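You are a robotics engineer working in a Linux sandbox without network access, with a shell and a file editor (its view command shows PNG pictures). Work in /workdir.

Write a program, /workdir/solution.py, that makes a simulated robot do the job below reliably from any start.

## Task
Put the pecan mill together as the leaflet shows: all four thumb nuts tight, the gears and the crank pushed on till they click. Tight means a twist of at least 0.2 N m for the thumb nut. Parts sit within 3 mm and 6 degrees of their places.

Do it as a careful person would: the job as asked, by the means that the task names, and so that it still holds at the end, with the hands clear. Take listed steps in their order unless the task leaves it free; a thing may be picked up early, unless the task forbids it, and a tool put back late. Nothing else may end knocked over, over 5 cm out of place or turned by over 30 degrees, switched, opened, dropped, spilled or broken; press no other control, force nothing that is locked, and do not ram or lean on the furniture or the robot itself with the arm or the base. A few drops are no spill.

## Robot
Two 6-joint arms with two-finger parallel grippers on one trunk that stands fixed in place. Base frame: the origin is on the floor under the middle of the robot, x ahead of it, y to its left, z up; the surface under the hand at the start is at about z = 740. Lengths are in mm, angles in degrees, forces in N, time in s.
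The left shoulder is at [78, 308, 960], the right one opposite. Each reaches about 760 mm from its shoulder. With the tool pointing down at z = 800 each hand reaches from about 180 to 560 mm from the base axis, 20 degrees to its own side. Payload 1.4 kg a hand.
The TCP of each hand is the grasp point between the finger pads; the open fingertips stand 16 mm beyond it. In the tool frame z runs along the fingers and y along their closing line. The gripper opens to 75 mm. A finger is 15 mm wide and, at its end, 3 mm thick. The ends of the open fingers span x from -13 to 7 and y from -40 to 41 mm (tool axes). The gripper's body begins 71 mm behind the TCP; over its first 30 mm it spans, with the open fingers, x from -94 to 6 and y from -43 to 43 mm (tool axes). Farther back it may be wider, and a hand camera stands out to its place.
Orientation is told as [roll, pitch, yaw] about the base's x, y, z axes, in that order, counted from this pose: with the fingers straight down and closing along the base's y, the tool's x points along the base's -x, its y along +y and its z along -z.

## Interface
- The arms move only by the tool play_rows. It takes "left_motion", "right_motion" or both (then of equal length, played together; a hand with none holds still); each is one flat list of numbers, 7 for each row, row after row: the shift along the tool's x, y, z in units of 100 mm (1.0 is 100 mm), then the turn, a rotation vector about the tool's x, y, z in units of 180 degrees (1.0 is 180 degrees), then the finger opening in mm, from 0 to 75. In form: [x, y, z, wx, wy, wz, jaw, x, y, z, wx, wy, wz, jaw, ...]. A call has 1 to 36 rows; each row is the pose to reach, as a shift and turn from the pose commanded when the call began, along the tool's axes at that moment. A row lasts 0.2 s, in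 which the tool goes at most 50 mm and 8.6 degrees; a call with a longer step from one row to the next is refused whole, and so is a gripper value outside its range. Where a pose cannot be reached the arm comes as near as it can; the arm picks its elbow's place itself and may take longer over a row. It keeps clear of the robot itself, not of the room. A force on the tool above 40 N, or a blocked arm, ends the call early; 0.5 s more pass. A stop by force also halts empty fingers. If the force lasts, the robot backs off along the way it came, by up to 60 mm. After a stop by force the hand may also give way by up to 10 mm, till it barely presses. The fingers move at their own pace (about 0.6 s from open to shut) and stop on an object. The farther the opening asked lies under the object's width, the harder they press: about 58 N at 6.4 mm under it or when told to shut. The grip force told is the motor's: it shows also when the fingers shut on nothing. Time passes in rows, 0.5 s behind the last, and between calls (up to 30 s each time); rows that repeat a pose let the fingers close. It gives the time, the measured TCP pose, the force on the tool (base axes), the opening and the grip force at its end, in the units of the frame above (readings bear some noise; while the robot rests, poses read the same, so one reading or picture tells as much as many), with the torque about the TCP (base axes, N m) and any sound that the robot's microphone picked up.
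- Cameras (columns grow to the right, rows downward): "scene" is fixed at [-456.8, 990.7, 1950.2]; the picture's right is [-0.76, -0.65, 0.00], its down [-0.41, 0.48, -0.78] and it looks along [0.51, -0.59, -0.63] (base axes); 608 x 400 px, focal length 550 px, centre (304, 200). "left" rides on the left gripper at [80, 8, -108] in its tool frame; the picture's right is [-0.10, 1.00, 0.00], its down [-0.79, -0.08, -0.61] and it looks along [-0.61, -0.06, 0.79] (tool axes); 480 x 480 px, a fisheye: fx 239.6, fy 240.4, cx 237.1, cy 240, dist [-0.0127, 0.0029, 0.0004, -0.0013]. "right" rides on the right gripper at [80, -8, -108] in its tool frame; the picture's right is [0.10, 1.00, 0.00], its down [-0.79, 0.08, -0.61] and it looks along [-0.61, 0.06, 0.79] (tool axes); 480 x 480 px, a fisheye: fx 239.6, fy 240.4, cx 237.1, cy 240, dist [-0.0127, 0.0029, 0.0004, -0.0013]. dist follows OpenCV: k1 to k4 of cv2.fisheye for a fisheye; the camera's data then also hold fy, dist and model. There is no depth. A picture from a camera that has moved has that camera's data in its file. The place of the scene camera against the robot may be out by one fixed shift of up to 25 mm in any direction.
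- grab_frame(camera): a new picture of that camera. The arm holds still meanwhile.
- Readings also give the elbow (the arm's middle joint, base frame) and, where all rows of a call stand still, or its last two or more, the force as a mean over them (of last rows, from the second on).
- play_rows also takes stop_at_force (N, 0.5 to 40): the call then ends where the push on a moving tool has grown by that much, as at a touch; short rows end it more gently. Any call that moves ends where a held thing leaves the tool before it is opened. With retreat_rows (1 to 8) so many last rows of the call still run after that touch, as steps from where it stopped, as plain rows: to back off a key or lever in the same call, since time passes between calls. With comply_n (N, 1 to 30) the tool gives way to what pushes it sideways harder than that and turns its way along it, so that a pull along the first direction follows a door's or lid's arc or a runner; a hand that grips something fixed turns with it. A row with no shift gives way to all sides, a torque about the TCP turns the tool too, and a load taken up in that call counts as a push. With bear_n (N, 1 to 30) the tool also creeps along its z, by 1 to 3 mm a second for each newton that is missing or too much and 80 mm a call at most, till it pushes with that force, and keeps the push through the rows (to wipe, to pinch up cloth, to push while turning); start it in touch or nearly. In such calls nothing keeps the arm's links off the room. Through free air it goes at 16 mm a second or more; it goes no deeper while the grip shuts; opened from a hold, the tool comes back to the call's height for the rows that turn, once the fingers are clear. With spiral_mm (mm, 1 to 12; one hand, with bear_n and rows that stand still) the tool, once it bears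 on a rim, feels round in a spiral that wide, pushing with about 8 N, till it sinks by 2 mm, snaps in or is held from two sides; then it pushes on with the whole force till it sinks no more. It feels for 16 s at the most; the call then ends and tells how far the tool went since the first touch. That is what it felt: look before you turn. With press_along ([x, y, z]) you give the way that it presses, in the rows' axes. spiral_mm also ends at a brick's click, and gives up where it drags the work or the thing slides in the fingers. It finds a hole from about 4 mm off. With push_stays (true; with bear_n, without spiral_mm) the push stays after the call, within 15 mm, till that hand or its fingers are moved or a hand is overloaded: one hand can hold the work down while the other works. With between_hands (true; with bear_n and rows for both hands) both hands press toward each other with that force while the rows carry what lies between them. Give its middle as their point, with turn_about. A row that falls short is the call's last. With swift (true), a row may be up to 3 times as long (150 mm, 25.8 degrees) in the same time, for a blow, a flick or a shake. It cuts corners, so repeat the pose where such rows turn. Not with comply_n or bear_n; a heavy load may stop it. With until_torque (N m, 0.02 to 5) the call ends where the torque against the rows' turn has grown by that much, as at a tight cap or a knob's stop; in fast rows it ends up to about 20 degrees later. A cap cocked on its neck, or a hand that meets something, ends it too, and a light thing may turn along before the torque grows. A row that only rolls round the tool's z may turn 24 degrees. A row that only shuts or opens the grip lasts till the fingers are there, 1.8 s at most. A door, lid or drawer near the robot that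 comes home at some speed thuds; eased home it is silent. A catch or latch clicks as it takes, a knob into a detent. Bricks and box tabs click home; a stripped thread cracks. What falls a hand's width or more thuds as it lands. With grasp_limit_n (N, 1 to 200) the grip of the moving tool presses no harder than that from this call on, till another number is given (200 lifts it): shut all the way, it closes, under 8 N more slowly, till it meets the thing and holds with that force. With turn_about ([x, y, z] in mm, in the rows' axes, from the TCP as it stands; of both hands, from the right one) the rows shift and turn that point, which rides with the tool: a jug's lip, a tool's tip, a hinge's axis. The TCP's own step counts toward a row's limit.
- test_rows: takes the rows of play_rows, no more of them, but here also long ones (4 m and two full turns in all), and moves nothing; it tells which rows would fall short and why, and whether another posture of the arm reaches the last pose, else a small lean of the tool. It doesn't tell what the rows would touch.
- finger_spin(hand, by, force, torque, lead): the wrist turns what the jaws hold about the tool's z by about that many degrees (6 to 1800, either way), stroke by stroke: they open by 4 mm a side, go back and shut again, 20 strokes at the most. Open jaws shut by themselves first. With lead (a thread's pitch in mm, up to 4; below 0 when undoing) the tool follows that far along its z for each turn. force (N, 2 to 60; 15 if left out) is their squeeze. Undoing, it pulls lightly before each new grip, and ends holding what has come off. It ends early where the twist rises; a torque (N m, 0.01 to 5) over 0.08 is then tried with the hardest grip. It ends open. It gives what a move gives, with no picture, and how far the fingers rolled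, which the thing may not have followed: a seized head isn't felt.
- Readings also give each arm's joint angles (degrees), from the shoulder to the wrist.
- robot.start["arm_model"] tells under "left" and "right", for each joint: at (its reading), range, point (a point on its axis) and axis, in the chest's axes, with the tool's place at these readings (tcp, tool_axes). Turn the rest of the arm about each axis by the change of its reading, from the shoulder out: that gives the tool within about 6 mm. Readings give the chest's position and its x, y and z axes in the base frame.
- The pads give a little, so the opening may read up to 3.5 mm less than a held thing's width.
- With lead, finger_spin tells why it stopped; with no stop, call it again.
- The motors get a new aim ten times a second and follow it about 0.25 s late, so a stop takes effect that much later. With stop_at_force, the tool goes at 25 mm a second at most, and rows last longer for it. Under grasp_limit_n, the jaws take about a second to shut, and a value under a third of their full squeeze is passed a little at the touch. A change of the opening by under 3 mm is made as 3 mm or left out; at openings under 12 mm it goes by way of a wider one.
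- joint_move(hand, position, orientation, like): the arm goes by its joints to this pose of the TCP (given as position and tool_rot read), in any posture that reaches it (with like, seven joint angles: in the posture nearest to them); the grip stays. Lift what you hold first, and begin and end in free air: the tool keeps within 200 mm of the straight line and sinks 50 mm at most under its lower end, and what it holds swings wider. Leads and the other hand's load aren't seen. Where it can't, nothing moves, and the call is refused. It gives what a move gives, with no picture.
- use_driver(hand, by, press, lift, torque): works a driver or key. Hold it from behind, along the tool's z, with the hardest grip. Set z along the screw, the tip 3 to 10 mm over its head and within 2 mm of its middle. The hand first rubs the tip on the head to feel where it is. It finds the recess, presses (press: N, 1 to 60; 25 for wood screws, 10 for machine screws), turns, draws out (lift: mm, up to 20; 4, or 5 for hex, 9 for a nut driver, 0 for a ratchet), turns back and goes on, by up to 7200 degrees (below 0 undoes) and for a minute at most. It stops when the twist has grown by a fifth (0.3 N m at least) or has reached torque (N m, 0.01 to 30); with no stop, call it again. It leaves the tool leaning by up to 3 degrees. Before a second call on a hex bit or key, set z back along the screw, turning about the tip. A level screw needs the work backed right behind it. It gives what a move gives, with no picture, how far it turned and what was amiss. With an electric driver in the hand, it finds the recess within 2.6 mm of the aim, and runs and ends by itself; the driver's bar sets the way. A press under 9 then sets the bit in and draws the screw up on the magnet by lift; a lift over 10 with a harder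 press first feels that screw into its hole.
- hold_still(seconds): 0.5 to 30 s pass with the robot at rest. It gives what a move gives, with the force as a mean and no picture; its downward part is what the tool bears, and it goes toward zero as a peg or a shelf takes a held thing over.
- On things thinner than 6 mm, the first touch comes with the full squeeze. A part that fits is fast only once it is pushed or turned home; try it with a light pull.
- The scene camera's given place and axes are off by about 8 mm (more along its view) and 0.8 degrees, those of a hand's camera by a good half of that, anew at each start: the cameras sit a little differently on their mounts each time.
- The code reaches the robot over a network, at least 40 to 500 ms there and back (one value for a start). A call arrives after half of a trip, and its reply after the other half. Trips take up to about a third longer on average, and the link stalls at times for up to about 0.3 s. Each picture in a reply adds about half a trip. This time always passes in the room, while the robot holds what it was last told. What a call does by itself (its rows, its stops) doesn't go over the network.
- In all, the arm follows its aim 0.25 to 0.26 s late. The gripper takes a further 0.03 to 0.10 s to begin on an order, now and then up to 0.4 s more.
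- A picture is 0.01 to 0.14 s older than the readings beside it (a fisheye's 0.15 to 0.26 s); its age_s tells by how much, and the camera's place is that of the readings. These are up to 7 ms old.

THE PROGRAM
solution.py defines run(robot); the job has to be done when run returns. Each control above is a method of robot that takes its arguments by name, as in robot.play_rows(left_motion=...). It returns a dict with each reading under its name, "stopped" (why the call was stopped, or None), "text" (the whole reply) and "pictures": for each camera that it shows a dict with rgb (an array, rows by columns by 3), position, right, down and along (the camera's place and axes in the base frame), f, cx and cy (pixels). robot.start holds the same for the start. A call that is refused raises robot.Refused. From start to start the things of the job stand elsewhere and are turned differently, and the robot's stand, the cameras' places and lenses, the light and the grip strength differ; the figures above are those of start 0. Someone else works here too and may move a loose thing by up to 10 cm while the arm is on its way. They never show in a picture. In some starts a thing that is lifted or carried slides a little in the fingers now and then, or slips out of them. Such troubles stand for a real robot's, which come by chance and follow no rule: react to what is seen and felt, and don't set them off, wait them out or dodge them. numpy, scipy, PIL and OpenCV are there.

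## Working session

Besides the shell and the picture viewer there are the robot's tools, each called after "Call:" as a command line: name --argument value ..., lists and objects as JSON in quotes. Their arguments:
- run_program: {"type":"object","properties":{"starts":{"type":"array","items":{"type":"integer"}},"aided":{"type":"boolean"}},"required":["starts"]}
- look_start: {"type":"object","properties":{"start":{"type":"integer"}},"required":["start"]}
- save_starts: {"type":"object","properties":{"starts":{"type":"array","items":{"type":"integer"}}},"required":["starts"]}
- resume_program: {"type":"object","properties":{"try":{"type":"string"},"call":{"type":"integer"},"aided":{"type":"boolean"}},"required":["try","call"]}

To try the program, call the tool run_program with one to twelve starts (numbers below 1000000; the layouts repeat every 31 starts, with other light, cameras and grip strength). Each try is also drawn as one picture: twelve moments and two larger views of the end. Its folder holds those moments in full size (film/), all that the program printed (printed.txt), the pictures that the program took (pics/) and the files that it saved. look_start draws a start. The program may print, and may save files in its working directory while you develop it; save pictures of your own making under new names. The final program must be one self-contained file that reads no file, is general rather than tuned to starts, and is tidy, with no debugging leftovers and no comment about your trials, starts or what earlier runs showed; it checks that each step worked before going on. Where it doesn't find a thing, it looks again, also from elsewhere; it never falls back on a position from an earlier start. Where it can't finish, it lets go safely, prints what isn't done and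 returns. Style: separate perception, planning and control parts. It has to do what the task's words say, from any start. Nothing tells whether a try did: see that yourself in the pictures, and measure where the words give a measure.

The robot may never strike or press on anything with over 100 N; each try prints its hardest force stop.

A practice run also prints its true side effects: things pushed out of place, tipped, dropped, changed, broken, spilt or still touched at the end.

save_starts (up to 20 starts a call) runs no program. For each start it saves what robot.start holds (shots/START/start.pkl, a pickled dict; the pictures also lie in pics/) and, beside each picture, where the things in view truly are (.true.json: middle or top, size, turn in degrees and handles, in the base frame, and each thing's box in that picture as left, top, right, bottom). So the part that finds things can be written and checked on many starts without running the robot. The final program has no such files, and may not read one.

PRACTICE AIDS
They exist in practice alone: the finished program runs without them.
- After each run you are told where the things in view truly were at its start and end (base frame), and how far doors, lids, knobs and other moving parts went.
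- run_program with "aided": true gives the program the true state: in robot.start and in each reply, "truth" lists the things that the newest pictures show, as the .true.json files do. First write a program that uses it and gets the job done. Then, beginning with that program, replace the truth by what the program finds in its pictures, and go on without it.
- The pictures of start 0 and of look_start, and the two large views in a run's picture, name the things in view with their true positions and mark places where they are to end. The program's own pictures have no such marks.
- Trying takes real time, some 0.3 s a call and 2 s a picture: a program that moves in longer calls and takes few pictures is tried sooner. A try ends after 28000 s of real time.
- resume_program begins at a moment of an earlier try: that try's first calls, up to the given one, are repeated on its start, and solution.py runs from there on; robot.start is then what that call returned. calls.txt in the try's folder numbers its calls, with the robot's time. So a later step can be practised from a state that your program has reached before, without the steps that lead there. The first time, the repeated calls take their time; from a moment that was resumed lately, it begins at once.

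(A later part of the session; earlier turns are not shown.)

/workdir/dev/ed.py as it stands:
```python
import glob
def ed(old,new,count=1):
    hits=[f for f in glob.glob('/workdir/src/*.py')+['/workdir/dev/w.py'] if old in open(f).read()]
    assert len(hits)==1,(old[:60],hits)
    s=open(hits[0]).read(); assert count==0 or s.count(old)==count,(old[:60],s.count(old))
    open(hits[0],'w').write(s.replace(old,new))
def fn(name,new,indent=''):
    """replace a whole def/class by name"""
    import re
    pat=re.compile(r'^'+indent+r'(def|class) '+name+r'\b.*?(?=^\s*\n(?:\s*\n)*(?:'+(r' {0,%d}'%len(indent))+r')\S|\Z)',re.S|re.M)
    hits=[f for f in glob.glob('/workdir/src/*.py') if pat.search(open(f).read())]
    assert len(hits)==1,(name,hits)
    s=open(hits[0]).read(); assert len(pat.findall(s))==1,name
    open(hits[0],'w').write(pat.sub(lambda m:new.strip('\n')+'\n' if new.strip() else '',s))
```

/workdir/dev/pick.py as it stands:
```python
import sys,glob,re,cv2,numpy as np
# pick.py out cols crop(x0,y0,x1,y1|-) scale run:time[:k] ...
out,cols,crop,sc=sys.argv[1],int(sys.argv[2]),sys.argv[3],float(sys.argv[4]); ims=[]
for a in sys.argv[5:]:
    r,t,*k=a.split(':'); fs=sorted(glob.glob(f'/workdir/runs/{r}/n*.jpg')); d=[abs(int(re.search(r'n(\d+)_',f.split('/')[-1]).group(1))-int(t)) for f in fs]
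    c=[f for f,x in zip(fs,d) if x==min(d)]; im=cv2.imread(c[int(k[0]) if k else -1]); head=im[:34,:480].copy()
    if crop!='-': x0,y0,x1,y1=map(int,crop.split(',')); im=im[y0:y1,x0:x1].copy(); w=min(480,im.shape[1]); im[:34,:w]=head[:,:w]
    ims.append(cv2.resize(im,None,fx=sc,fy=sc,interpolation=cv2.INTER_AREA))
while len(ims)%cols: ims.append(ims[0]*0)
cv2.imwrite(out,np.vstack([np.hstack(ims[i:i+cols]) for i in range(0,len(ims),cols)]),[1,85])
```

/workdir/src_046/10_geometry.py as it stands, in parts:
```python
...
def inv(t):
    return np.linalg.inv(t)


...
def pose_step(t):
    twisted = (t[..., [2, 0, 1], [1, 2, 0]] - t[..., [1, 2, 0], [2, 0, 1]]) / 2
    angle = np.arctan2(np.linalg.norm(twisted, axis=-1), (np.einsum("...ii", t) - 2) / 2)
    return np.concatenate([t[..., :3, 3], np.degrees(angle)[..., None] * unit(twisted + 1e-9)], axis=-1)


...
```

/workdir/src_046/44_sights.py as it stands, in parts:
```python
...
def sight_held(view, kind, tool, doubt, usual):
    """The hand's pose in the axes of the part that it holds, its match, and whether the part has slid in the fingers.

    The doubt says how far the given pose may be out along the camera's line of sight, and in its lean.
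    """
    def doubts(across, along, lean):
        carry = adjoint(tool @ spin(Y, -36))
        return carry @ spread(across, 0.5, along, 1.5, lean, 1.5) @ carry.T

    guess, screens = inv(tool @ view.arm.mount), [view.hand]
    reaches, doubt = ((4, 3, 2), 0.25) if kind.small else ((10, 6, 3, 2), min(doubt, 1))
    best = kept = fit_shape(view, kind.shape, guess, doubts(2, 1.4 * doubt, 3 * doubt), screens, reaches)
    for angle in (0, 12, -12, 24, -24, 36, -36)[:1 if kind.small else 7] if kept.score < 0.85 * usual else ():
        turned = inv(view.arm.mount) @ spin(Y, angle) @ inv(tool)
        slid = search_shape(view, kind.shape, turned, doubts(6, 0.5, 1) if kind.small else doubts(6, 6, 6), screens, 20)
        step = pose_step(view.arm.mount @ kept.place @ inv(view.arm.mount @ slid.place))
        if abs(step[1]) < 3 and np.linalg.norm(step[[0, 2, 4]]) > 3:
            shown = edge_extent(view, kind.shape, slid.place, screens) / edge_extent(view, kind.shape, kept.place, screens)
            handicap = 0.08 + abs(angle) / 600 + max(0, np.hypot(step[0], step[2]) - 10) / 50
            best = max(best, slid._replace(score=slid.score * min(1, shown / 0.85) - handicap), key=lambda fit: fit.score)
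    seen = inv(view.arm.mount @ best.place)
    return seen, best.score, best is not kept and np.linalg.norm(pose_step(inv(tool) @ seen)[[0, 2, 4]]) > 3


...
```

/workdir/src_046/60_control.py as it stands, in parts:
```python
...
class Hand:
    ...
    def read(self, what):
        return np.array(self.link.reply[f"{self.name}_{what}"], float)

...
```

```bash
cd /workdir; python3 - <<'EOF'
exec(open('/workdir/dev/ed.py').read())
ed('''best is not kept and np.linalg.norm(pose_step(inv(tool) @ seen)[[0, 2, 4]]) > 3''','''best is not kept and bool(np.linalg.norm(pose_step(inv(tool) @ seen)[[0, 2, 4]]) > 3)''')
EOF
awk '$1>=150 && $1<=420' runs/046_start186/log.txt | cut -c1-170 | grep -v "  drag \[" | head -60; ls runs/046_start186/n0[34]*
```

```text
  152 stock [509.4 -2.6] -92 lacking [catch box] [[-1.1 -0.3 -0.7 5.0 -0.5 4.2 0.2 1.2 1.3 1.2 -0.3 0.1 -0.1 -0.2] [1.9 -1.4 -0.8 1.4 2.6 -2.1 0.3 1.6 0.9 -0.6 -0.1 -0.2 
  229 search 0 33 [[catch box [336.0 107.0 740.0] 1.24]] doubtful []
  229 STEP 1 standing the frame within reach calls 75 cpu 36
  229 shove [390.0 -125.0] -150 16 [thumb nut black gear]
  229 take thumb nut [342.0 -35.0 740.0] 1 cost 1.5 jaw 40 z [-0.0 -0.0 -1.0]
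  261   see thumb nut 1.12 [-1.1 -0.3 0.0 -0.0 0.1 -0.0]
  263   see thumb nut 1.08 [-0.4 -0.1 -0.0 0.0 0.1 0.0]
  268   touch 5.5 1.3 [-1.6 1.6] [-0.4 -0.3 -0.9]
  270   see again 1.04 [-1.6 1.4 -0.0]
  276   shut [-0.9 0.4 -1.0 -0.1 -0.0 0.1] w 24.8
  278   held 0.76  [1.8 0.0 -0.3 0.3 -0.5 0.0] w 24.8
  278 lay thumb nut [268.0 60.0 740.0]
  283   held 0.76  [1.8 -0.1 -0.3 -0.9 -0.6 -0.0] w 24.8
  287   down [-0.3 0.1 2.0 -0.0 -0.1 0.2]
  293 take black gear [304.0 -135.0 740.0] 1 cost 1.2 jaw 34 z [0.0 -0.5 -0.9]
  298   see black gear 1.23 [-1.7 -0.7 0.0 -0.0 0.1 0.0]
  301   see black gear 1.22 [-0.2 -1.5 -0.1 0.0 -0.0 0.2]
  307   touch 1.0 1.7 [-0.1 0.9] [-0.1 -0.8 -0.6]
  309   see again 1.14 [1.9 -1.8 0.0]
  313   shut [-0.6 -0.2 -0.9 -0.1 0.2 -0.3] w 18.4
  316   held 0.43  [-0.4 0.2 -1.2 0.9 -0.6 -0.8] w 18.4
  316 lay black gear [424.0 144.0 740.0]
  324   held 0.46  [-0.4 0.0 -1.2 1.1 -0.3 -0.8] w 18.3
  328   down [-0.7 -0.8 1.5 -0.2 0.3 0.1]
  334 drag -1 6 16 16 to [390.0 -125.0] -150
  346   anchor right [0.0 0.0 0.0 0.0 0.0 0.0] [-1.2 -1.1 -0.2 2.1 1.8 -1.0]
  346   mill right 0.72 [-4.4 -1.9 1.9 -0.3 0.3 0.4]
  351 TROUBLE the fingers have missed the mill @stand_mill>drag>grasp_mill
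  355 shove [390.0 -125.0] -150 16 []
  355 drag -1 6 16 16 to [390.0 -125.0] -150
  367   anchor right [0.0 0.0 0.0 0.0 0.0 0.0] [-1.3 1.3 -0.2 0.2 2.7 -1.0]
  367   mill right 0.69 [-4.8 -1.9 3.5 -0.2 0.4 0.5]
  372 TROUBLE the fingers have missed the mill @stand_mill>drag>grasp_mill
  375 shove [390.0 -125.0] -150 16 []
  375 drag -1 6 16 16 to [390.0 -125.0] -150
  387   anchor right [0.0 0.0 0.0 0.0 0.0 0.0] [-1.4 1.4 -0.1 0.1 2.5 -1.0]
  387   mill right 0.7 [-5.0 -1.9 3.7 -0.2 0.5 0.4]
  392 TROUBLE the fingers have missed the mill @stand_mill>drag>grasp_mill
  396 shove [390.0 -125.0] -150 16 []
  396 drag -1 6 16 16 to [390.0 -125.0] -150
  407   anchor right [0.0 0.0 0.0 0.0 0.0 0.0] [-1.2 1.1 0.5 -0.1 2.9 -0.8]
  407   mill right 0.7 [-4.9 -2.0 3.3 -0.3 0.5 0.5]
  412 TROUBLE the fingers have missed the mill @stand_mill>drag>grasp_mill
  416 shove [390.0 -125.0] -150 16 []
  416 drag -1 6 16 16 to [390.0 -125.0] -150
runs/046_start186/n0301_004.jpg
runs/046_start186/n0309_005.jpg
runs/046_start186/n0316_006.jpg
runs/046_start186/n0324_007.jpg
runs/046_start186/n0346_008.jpg
runs/046_start186/n0367_009.jpg
runs/046_start186/n0387_010.jpg
runs/046_start186/n0407_011.jpg
runs/046_start186/n0427_012.jpg
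runs/046_start186/n0449_013.jpg
runs/046_start186/n0473_014.jpg
runs/046_start186/n0496_015.jpg
```

```bash
cd /workdir; awk '$1>=440' runs/046_start187/log.txt | cut -c1-220 | head -20; echo; awk '$1>=480' runs/046_start188/log.txt | cut -c1-260 | head -60
```

```text
  445   see catch box 1.36 [-0.9 -0.4 -0.3 0.3 -0.8 2.0]
  447   see catch box 1.31 [1.3 2.0 -0.0 -0.6 -0.4 -0.2]
  454   shut [-0.4 1.1 -0.0 -0.3 -0.0 -0.0] w 3.4
  457   held 0.68  [0.1 -0.2 2.4 1.2 3.4 1.1] w 3.3
  457 lay catch box [472.0 -264.0 740.0]
  475   anchor right [0.0 0.0 0.0 0.0 0.0 0.0] [0.7 -2.5 -1.4 0.2 -4.3 0.1]
  479   anchor right [0.0 0.0 0.0 0.0 0.0 0.0] [-0.0 -0.2 -0.6 -1.1 -3.3 1.2]
  479 TROUBLE the right arm is held back @stand_mill>move_aside>set_aside>lay_down>go>travel
  479 lay catch box [496.0 -204.0 740.0]
  481 CRASH Traceback (most recent call last):
  File "solution.py", line 3562, in run
    try: _run(robot)
         ~~~~^^^^^^^
  File "solution.py", line 3443, in run
    if dev_attempt(shop, left): continue  #D
       ~~~~~~~~~~~^^^^^^^^^^^^
  File "solution.py", line 3547, in dev_attempt
    try: attempt(shop,*left[0][1:])
         ~~~~~~~^^^^^^^^^^^^^^^^^^^
  File "solution.py", line 3409, in attempt

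  507   see white bearing 1.46 [-6.8 -5.2 -0.9 -0.5 0.3 0.3]
  509   see white bearing 1.49 [-1.8 -2.9 -0.6 -0.3 0.3 -0.2]
  514   rake down -12.3
  525   raked [74.2 0.3 -0.3]
  576   inspect 1 [[[239.6 323.4 745.6] [-10.0 -0.9 0.0] 1.42]] [[[231.0 325.0 745.0] -84.0 90] [[359.0 145.0 842.0] -164.0 0]]
  576 search 0 3 [[white bearing [240.0 323.0 746.0] 1.42]] doubtful []
  576 take white bearing [240.0 323.0 746.0] 1 cost 4.6 jaw 39 z [-0.0 0.0 -1.0]
  580   see white bearing 1.64 [2.5 0.6 -4.0 0.1 -0.2 0.2]
  582   see white bearing 1.55 [1.5 0.5 -2.0 0.1 0.0 0.3]
  589   STOP left at [16.5 10.4 155.5 13.2 90.5 -69.2] rows [16.4 11.7 156.3 12.0 90.1 -69.4] [16.4 11.7 156.3 12.0 90.1 -69.4] [stops so far: 1, the hardest at 40 N stopped in row 1 (left hand): the force on the tool passed its limit at 40 N (the readings are
  590   anchor left [0.2 -0.4 0.1 0.5 0.1 0.2] [0.0 -0.4 0.1 0.4 0.0 0.1]
  590 TROUBLE the left arm stopped: stopped in row 1 (left hand): the force on the tool passed its limit at 40 N (the readings are from after the stop); the commanded pose is now the measured one @put_in>fetch>take>seize>grip>play
  594 take white bearing [246.0 320.0 747.0] 1 cost 4.7 jaw 39 z [0.0 -0.2 -1.0]
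  602   see white bearing 1.53 [-5.0 -1.2 -0.8 0.0 2.0 -0.0]
  604   see white bearing 1.5 [0.9 0.6 -2.7 0.1 -0.2 -0.1]
  606   STOP left at [-14.2 3.1 155.8 22.6 81.7 -97.5] rows [-15.2 5.3 157.2 19.1 80.2 -98.6] [-14.2 9.0 157.9 14.7 80.2 -97.6] [stops so far: 2, the hardest at 46 N stopped in row 6 (left hand): the force on the tool passed its limit at 46 N (the readings are
  607   anchor left [0.0 0.0 0.0 0.0 0.0 0.0] [0.0 -0.1 -0.1 0.2 0.0 0.0]
  607 TROUBLE the left arm stopped: stopped in row 6 (left hand): the force on the tool passed its limit at 46 N (the readings are from after the stop); the commanded pose is now the measured one @put_in>fetch>take>seize>glide>follow>play
  609 take white bearing [249.0 324.0 746.0] 1 cost 5.0 jaw 39 z [-0.0 0.2 -1.0]
  630   see white bearing 1.47 [-3.5 0.6 4.4 -0.0 0.0 -0.4]
  633   see white bearing 1.53 [-0.7 0.4 -2.3 0.1 0.2 -0.6]
  635   STOP left at [-23.5 2.8 156.4 18.0 98.7 72.3] rows [-23.0 4.5 157.6 15.4 100.5 73.0] [-23.2 8.1 158.2 11.1 101.0 73.0] [stops so far: 3, the hardest at 46 N stopped in row 6 (left hand): the force on the tool passed its limit at 40 N (the readings are 
  636   anchor left [0.0 0.0 0.0 0.0 0.0 0.0] [-0.0 -0.0 0.0 0.0 -0.0 0.1]
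  636 TROUBLE the left arm stopped: stopped in row 6 (left hand): the force on the tool passed its limit at 40 N (the readings are from after the stop); the commanded pose is now the measured one @put_in>fetch>take>seize>glide>follow>play
  637 take white bearing [246.0 328.0 747.0] 1 cost 5.7 jaw 39 z [-0.0 0.4 -0.9]
  643   see white bearing 1.45 [2.7 -0.7 0.8 -0.0 -0.7 0.2]
  645   see white bearing 1.43 [-0.0 0.8 -2.5 0.0 0.4 0.2]
  652   shut [-0.1 -0.4 -3.7 0.1 0.2 0.1] w 24.5
  654   held 0.84  [1.2 0.3 2.4 0.3 -0.7 1.6] w 24.2
  654 hand over white bearing to grip 10
  674 CRASH Traceback (most recent call last):
  File "solution.py", line 3562, in run
    try: _run(robot)
         ~~~~^^^^^^^
  File "solution.py", line 3443, in run
    if dev_attempt(shop, left): continue  #D
       ~~~~~~~~~~~^^^^^^^^^^^^
  File "solution.py", line 3547, in dev_attempt
    try: attempt(shop,*left[0][1:])
         ~~~~~~~^^^^^^^^^^^^^^^^^^^
  File "solution.py", line 3409, in attempt
    return step(shop, *arguments)
  File "solution.py", line 3180, in put_in
    hand, stop = fetch(shop, seat)
                 ~~~~~^^^^^^^^^^^^
  File "solution.py", line 2882, in fetch
    regrasp(shop, hand, seat)
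    ~~~~~~~^^^^^^^^^^^^^^^^^^
  File "solution.py", line 2822, in regrasp
    return hand_over(shop, hand, put) if put.taker else lay_down(shop, hand, put.place)
           ~~~~~~~~~^^^^^^^^^^^^^^^^^
  File "solution.py", line 2752, in hand_over
    if check_hold(giver, giver.look()):
       ~~~~~~~~~~^^^^^^^^^^^^^^^^^^^^^
  File "solution.py", line 2622, in check_hold
    log("  held", round(match, 2), "SLID" * slid, pose_step(inv(hold.taken) @ tool), "w", hand.width)  #D
                                   ~~~~~~~^~~~~~
TypeError: can't multiply sequence by non-int of type 'numpy.bool'
```

```bash
cd /workdir; python3 dev/pick.py v/a.jpg 2 - 0.8 046_start186:346 046_start186:367; awk '$2>=340 && $2<=356' runs/046_start186/calls.txt | cut -c1-220; awk '$1>=595 && $1<=900' runs/046_start186/log.txt | cut -c1-150 | grep -v "  drag \[\|  in \|see " | head -40; awk '$1>=380 && $1<=510' runs/046_start188/log.txt | cut -c1-160 | grep -v "  drag \[\|  in "
```

```text
120 345.0 s play_rows
121 345.8 s joint_move
122 345.9 s grab_frame
123 350.2 s play_rows
124 351.4 s play_rows
125 352.6 s play_rows
126 354.6 s play_rows
  595 TROUBLE the fingers have missed the mill @stand_mill>drag>grasp_mill
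  595 FAILED standing the frame within reach the fingers have missed the mill
  595 STEP 2 putting the catch box in calls 201 cpu 180
  595 take catch box [336.0 107.0 740.0] 1 cost 4.2 jaw 17.2 z [0.1 0.2 -1.0]
  616   shut [1.0 0.7 0.5 0.2 -0.3 0.3] w 3.1
  618   held 0.61  [0.7 0.4 -1.9 0.3 0.0 -0.3] w 3.1
  618 insert catch box left z [-0.0 -0.2 -1.0]
  632   held 0.62  [-0.9 -0.1 0.6 -1.1 1.6 -0.9] w 3.1
  632   mill left 0.75 [-0.3 -0.7 -0.2 -0.1 0.2 -0.1]
  640   held 0.67  [-1.1 0.2 0.7 -1.0 1.6 -1.0] w 3.1
  640   mill left 0.73 [-2.5 0.5 0.7 -0.0 0.2 0.1]
  643   mouth [-0.9 -118.5 29.5] [TRUE [[-3.0 -118.3 31.0] 1 2 [747.0 795.0]]]
  656   probe 0 24.3 [-1.0 1.2 1.1]
  663   probe 3 24.5 [-1.7 1.0 -0.2]
  671   probe -3 23.6 [0.7 2.0 0.8]
  679   probe 6 24.4 [-2.3 1.1 3.2]
  686   probe 0 23.7 [-1.1 1.8 0.9]
  694   probe -6 6.9 [6.0 18.6 0.3]
  705   probe 0 -16.9 [1.1 21.7 6.6]
  712   mill left 0.73 [-2.7 0.3 0.6 0.1 -0.1 0.2]
  712   confirm catch box 1.14 [0.0 1.4 0.4 -2.2 -0.9 -0.4] [TRUE [[0.0 -62.1 30.0] 1 0 [748.0 792.0]]]
  712 STEP 3 sliding the catch box home calls 247 cpu 183
  720 push right [0.8 -0.0 -0.6] 0.5
  729   mill right 0.64 [-2.5 2.5 5.5 1.3 0.2 -1.6]
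  729   confirm catch box 1.68 [0.5 -42.7 3.8 2.5 0.6 2.5] [TRUE [[0.0 -62.1 30.0] 1 0 [748.0 792.0]]]
  739   pushed -0.4
  739 STEP 4 putting the white bearing in calls 255 cpu 183
  739 TROUBLE no hand reaches the white bearing's place @put_in>fetch>make_way
  741 shove [420.0 -100.0] -45 13 []
  741 drag -1 6 13 13 to [420.0 -100.0] -45
  758   mill right 0.72 [1.0 0.3 -0.6 -0.4 -0.0 -0.1]
  817   mill right 0.69 [-3.0 9.3 2.7 0.3 0.3 -1.0]
  817 shove [422.0 -93.0] -45 2 []
  817 take white bearing [441.0 437.0 740.0] 1 cost 2.8 jaw 24 z [0.4 0.3 -0.9]
  836   shut [0.6 0.9 0.1 -0.3 0.1 0.1] w 9.3
  838   held 0.65  [0.1 1.9 0.2 -2.7 1.5 -0.9] w 9.3
  838 insert white bearing left z [0.4 -0.3 -0.9]
  844   held 0.74  [0.1 0.5 0.0 1.4 1.0 0.1] w 9.3
  844   mill left 0.71 [2.1 -1.7 -1.8 0.1 -0.1 -0.3]
  848   aside 0.48 0.72 1.1 [-1.8 -0.1 2.8 1.7 -0.6 -0.7]
  386   shut [2.9 -4.8 -6.2 1.1 0.1 0.2] w 9.4
  388   held 0.76  [2.2 0.2 -1.7 -0.2 -1.7 -0.7] w 9.4
  388 lay white bearing [292.0 240.0 740.0]
  395   held 0.85  [2.0 -0.0 -2.5 -0.9 -0.1 -0.6] w 9.1
  399   down [-2.7 0.6 1.5 0.2 0.6 0.3]
  405 take white bearing [292.0 240.0 740.0] 1 cost 2.1 jaw 24 z [-0.1 -0.3 -0.9]
  416   see white bearing 1.46 [-6.9 1.4 2.0 0.1 0.1 -0.1]
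  418   see white bearing 1.46 [-2.0 -1.7 0.7 -0.5 0.2 0.1]
  421   shut [1.0 -0.7 0.8 0.2 0.2 -0.3] w 9.4
  424   held 0.89  [1.2 -0.2 -0.4 0.1 0.8 -0.1] w 9.4
  424 insert white bearing left z [0.3 0.1 -0.9]
  433   held 0.75  [0.2 -0.2 2.2 1.3 -1.0 0.0] w 9.4
  433   mill left 0.68 [-1.4 -1.0 1.0 0.3 0.3 -0.2]
  440   aside 0.45 0.7 1.28 [0.9 -0.0 -1.6 0.9 1.2 -1.4]
  450   held 0.84  [-0.5 -0.3 0.7 -1.2 -0.8 2.2] w 9.4
  450   mill left 0.67 [-1.0 0.2 0.5 0.4 0.4 -0.0]
  452   mouth [-0.4 44.3 169.1] [TRUE [[0.5 44.8 169.0] 179 1 [896.0 922.0]]]
  472   mill left 0.68 [-1.5 -1.7 2.1 0.1 0.3 -0.1]
  472   confirm white bearing 1.29 [0.9 0.4 2.0 1.1 -1.5 -1.3] [TRUE [[0.7 45.7 102.0] -180 0 [830.0 855.0]]]
  472 STEP 5 putting the white bearing in calls 205 cpu 78
  472 rake white bearing [166.0 321.0 740.0] 1 4.6 [75.0 0.0 0.0] z [-0.8 0.0 -0.6]
  507   see white bearing 1.46 [-6.8 -5.2 -0.9 -0.5 0.3 0.3]
  509   see white bearing 1.49 [-1.8 -2.9 -0.6 -0.3 0.3 -0.2]
```

View /workdir/v/a.jpg

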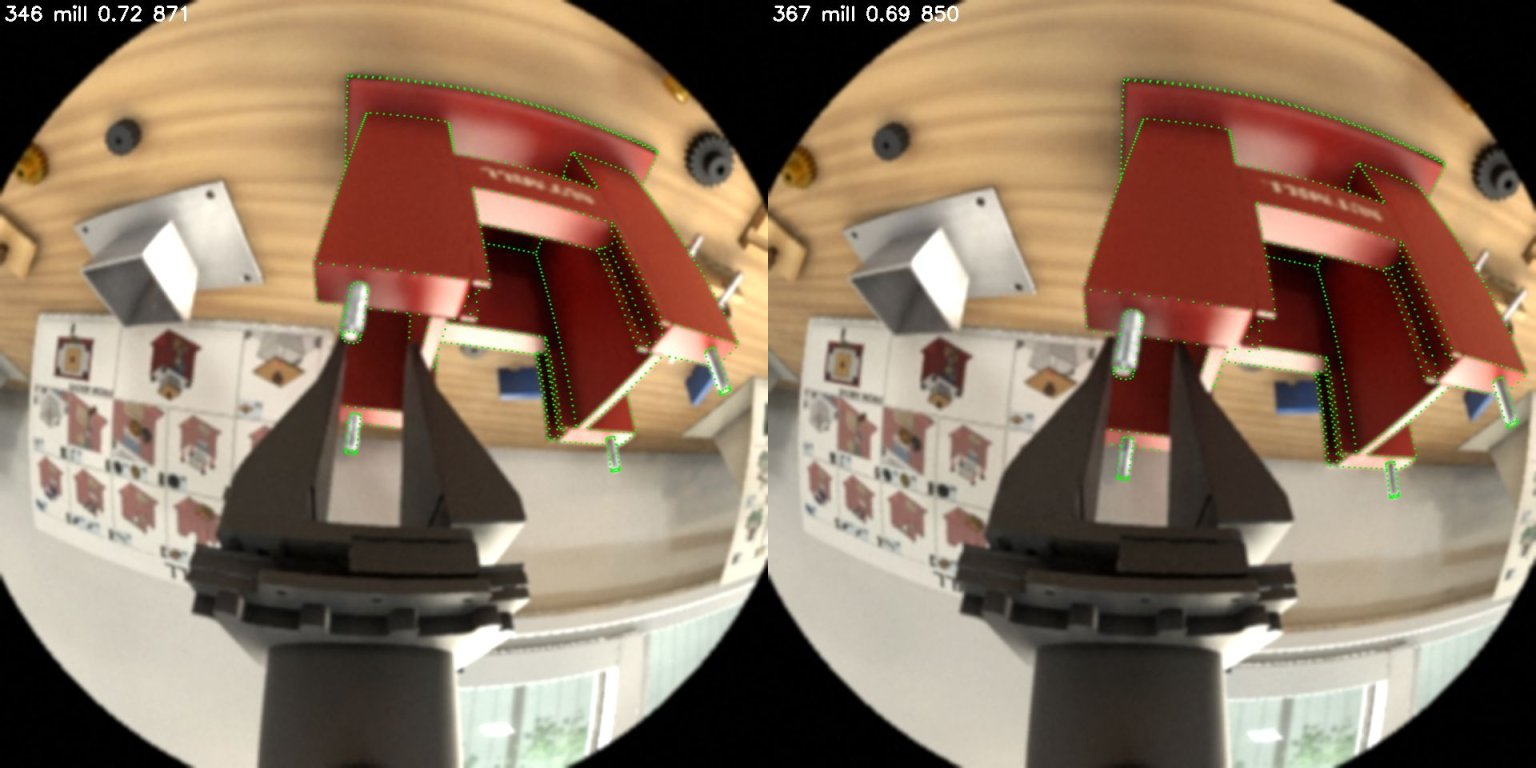

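```bash
cd /workdir && ls && ls src && wc -l src/* && cat mk.sh
```

```text
__pycache__
data
dev
loc.py
mk.sh
mont.py
pics
runs
shots
solution.py
src
src_038
src_040
src_041
src_043
src_044
src_045
src_046
src_old
start0
tab.py
tab2.py
v
00_head.py
10_geometry.py
20_shapes.py
25_parts.py
30_vision.py
40_arms.py
42_bench.py
43_finder.py
44_sights.py
45_kit.py
48_bench.py
50_planning.py
52_transfer.py
54_millplan.py
60_control.py
62_shop.py
64_handling.py
66_fitting.py
70_job.py
    14 src/00_head.py
    88 src/10_geometry.py
   117 src/20_shapes.py
   109 src/25_parts.py
   236 src/30_vision.py
   198 src/40_arms.py
    71 src/42_bench.py
   208 src/43_finder.py
   108 src/44_sights.py
   194 src/45_kit.py
   110 src/48_bench.py
   156 src/50_planning.py
   366 src/52_transfer.py
   155 src/54_millplan.py
   261 src/60_control.py
   182 src/62_shop.py
   286 src/64_handling.py
   472 src/66_fitting.py
    87 src/70_job.py
  3418 total
#!/bin/bash
# usage: mk.sh            -> final solution.py (debug lines stripped)
#        mk.sh w 'stmt'   -> dev build with dev/w.py and extra statements
cd /workdir
if [ $# = 0 ]; then (for f in src/*.py; do grep -v '  #D$' $f; echo; echo; done) | python3 -c "import sys;print(sys.stdin.read().rstrip())" > solution.py
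else (for f in src/*.py; do cat $f; echo; echo; done; cat dev/$1.py; echo "$2") > solution.py; fi
python3 -m py_compile solution.py
```

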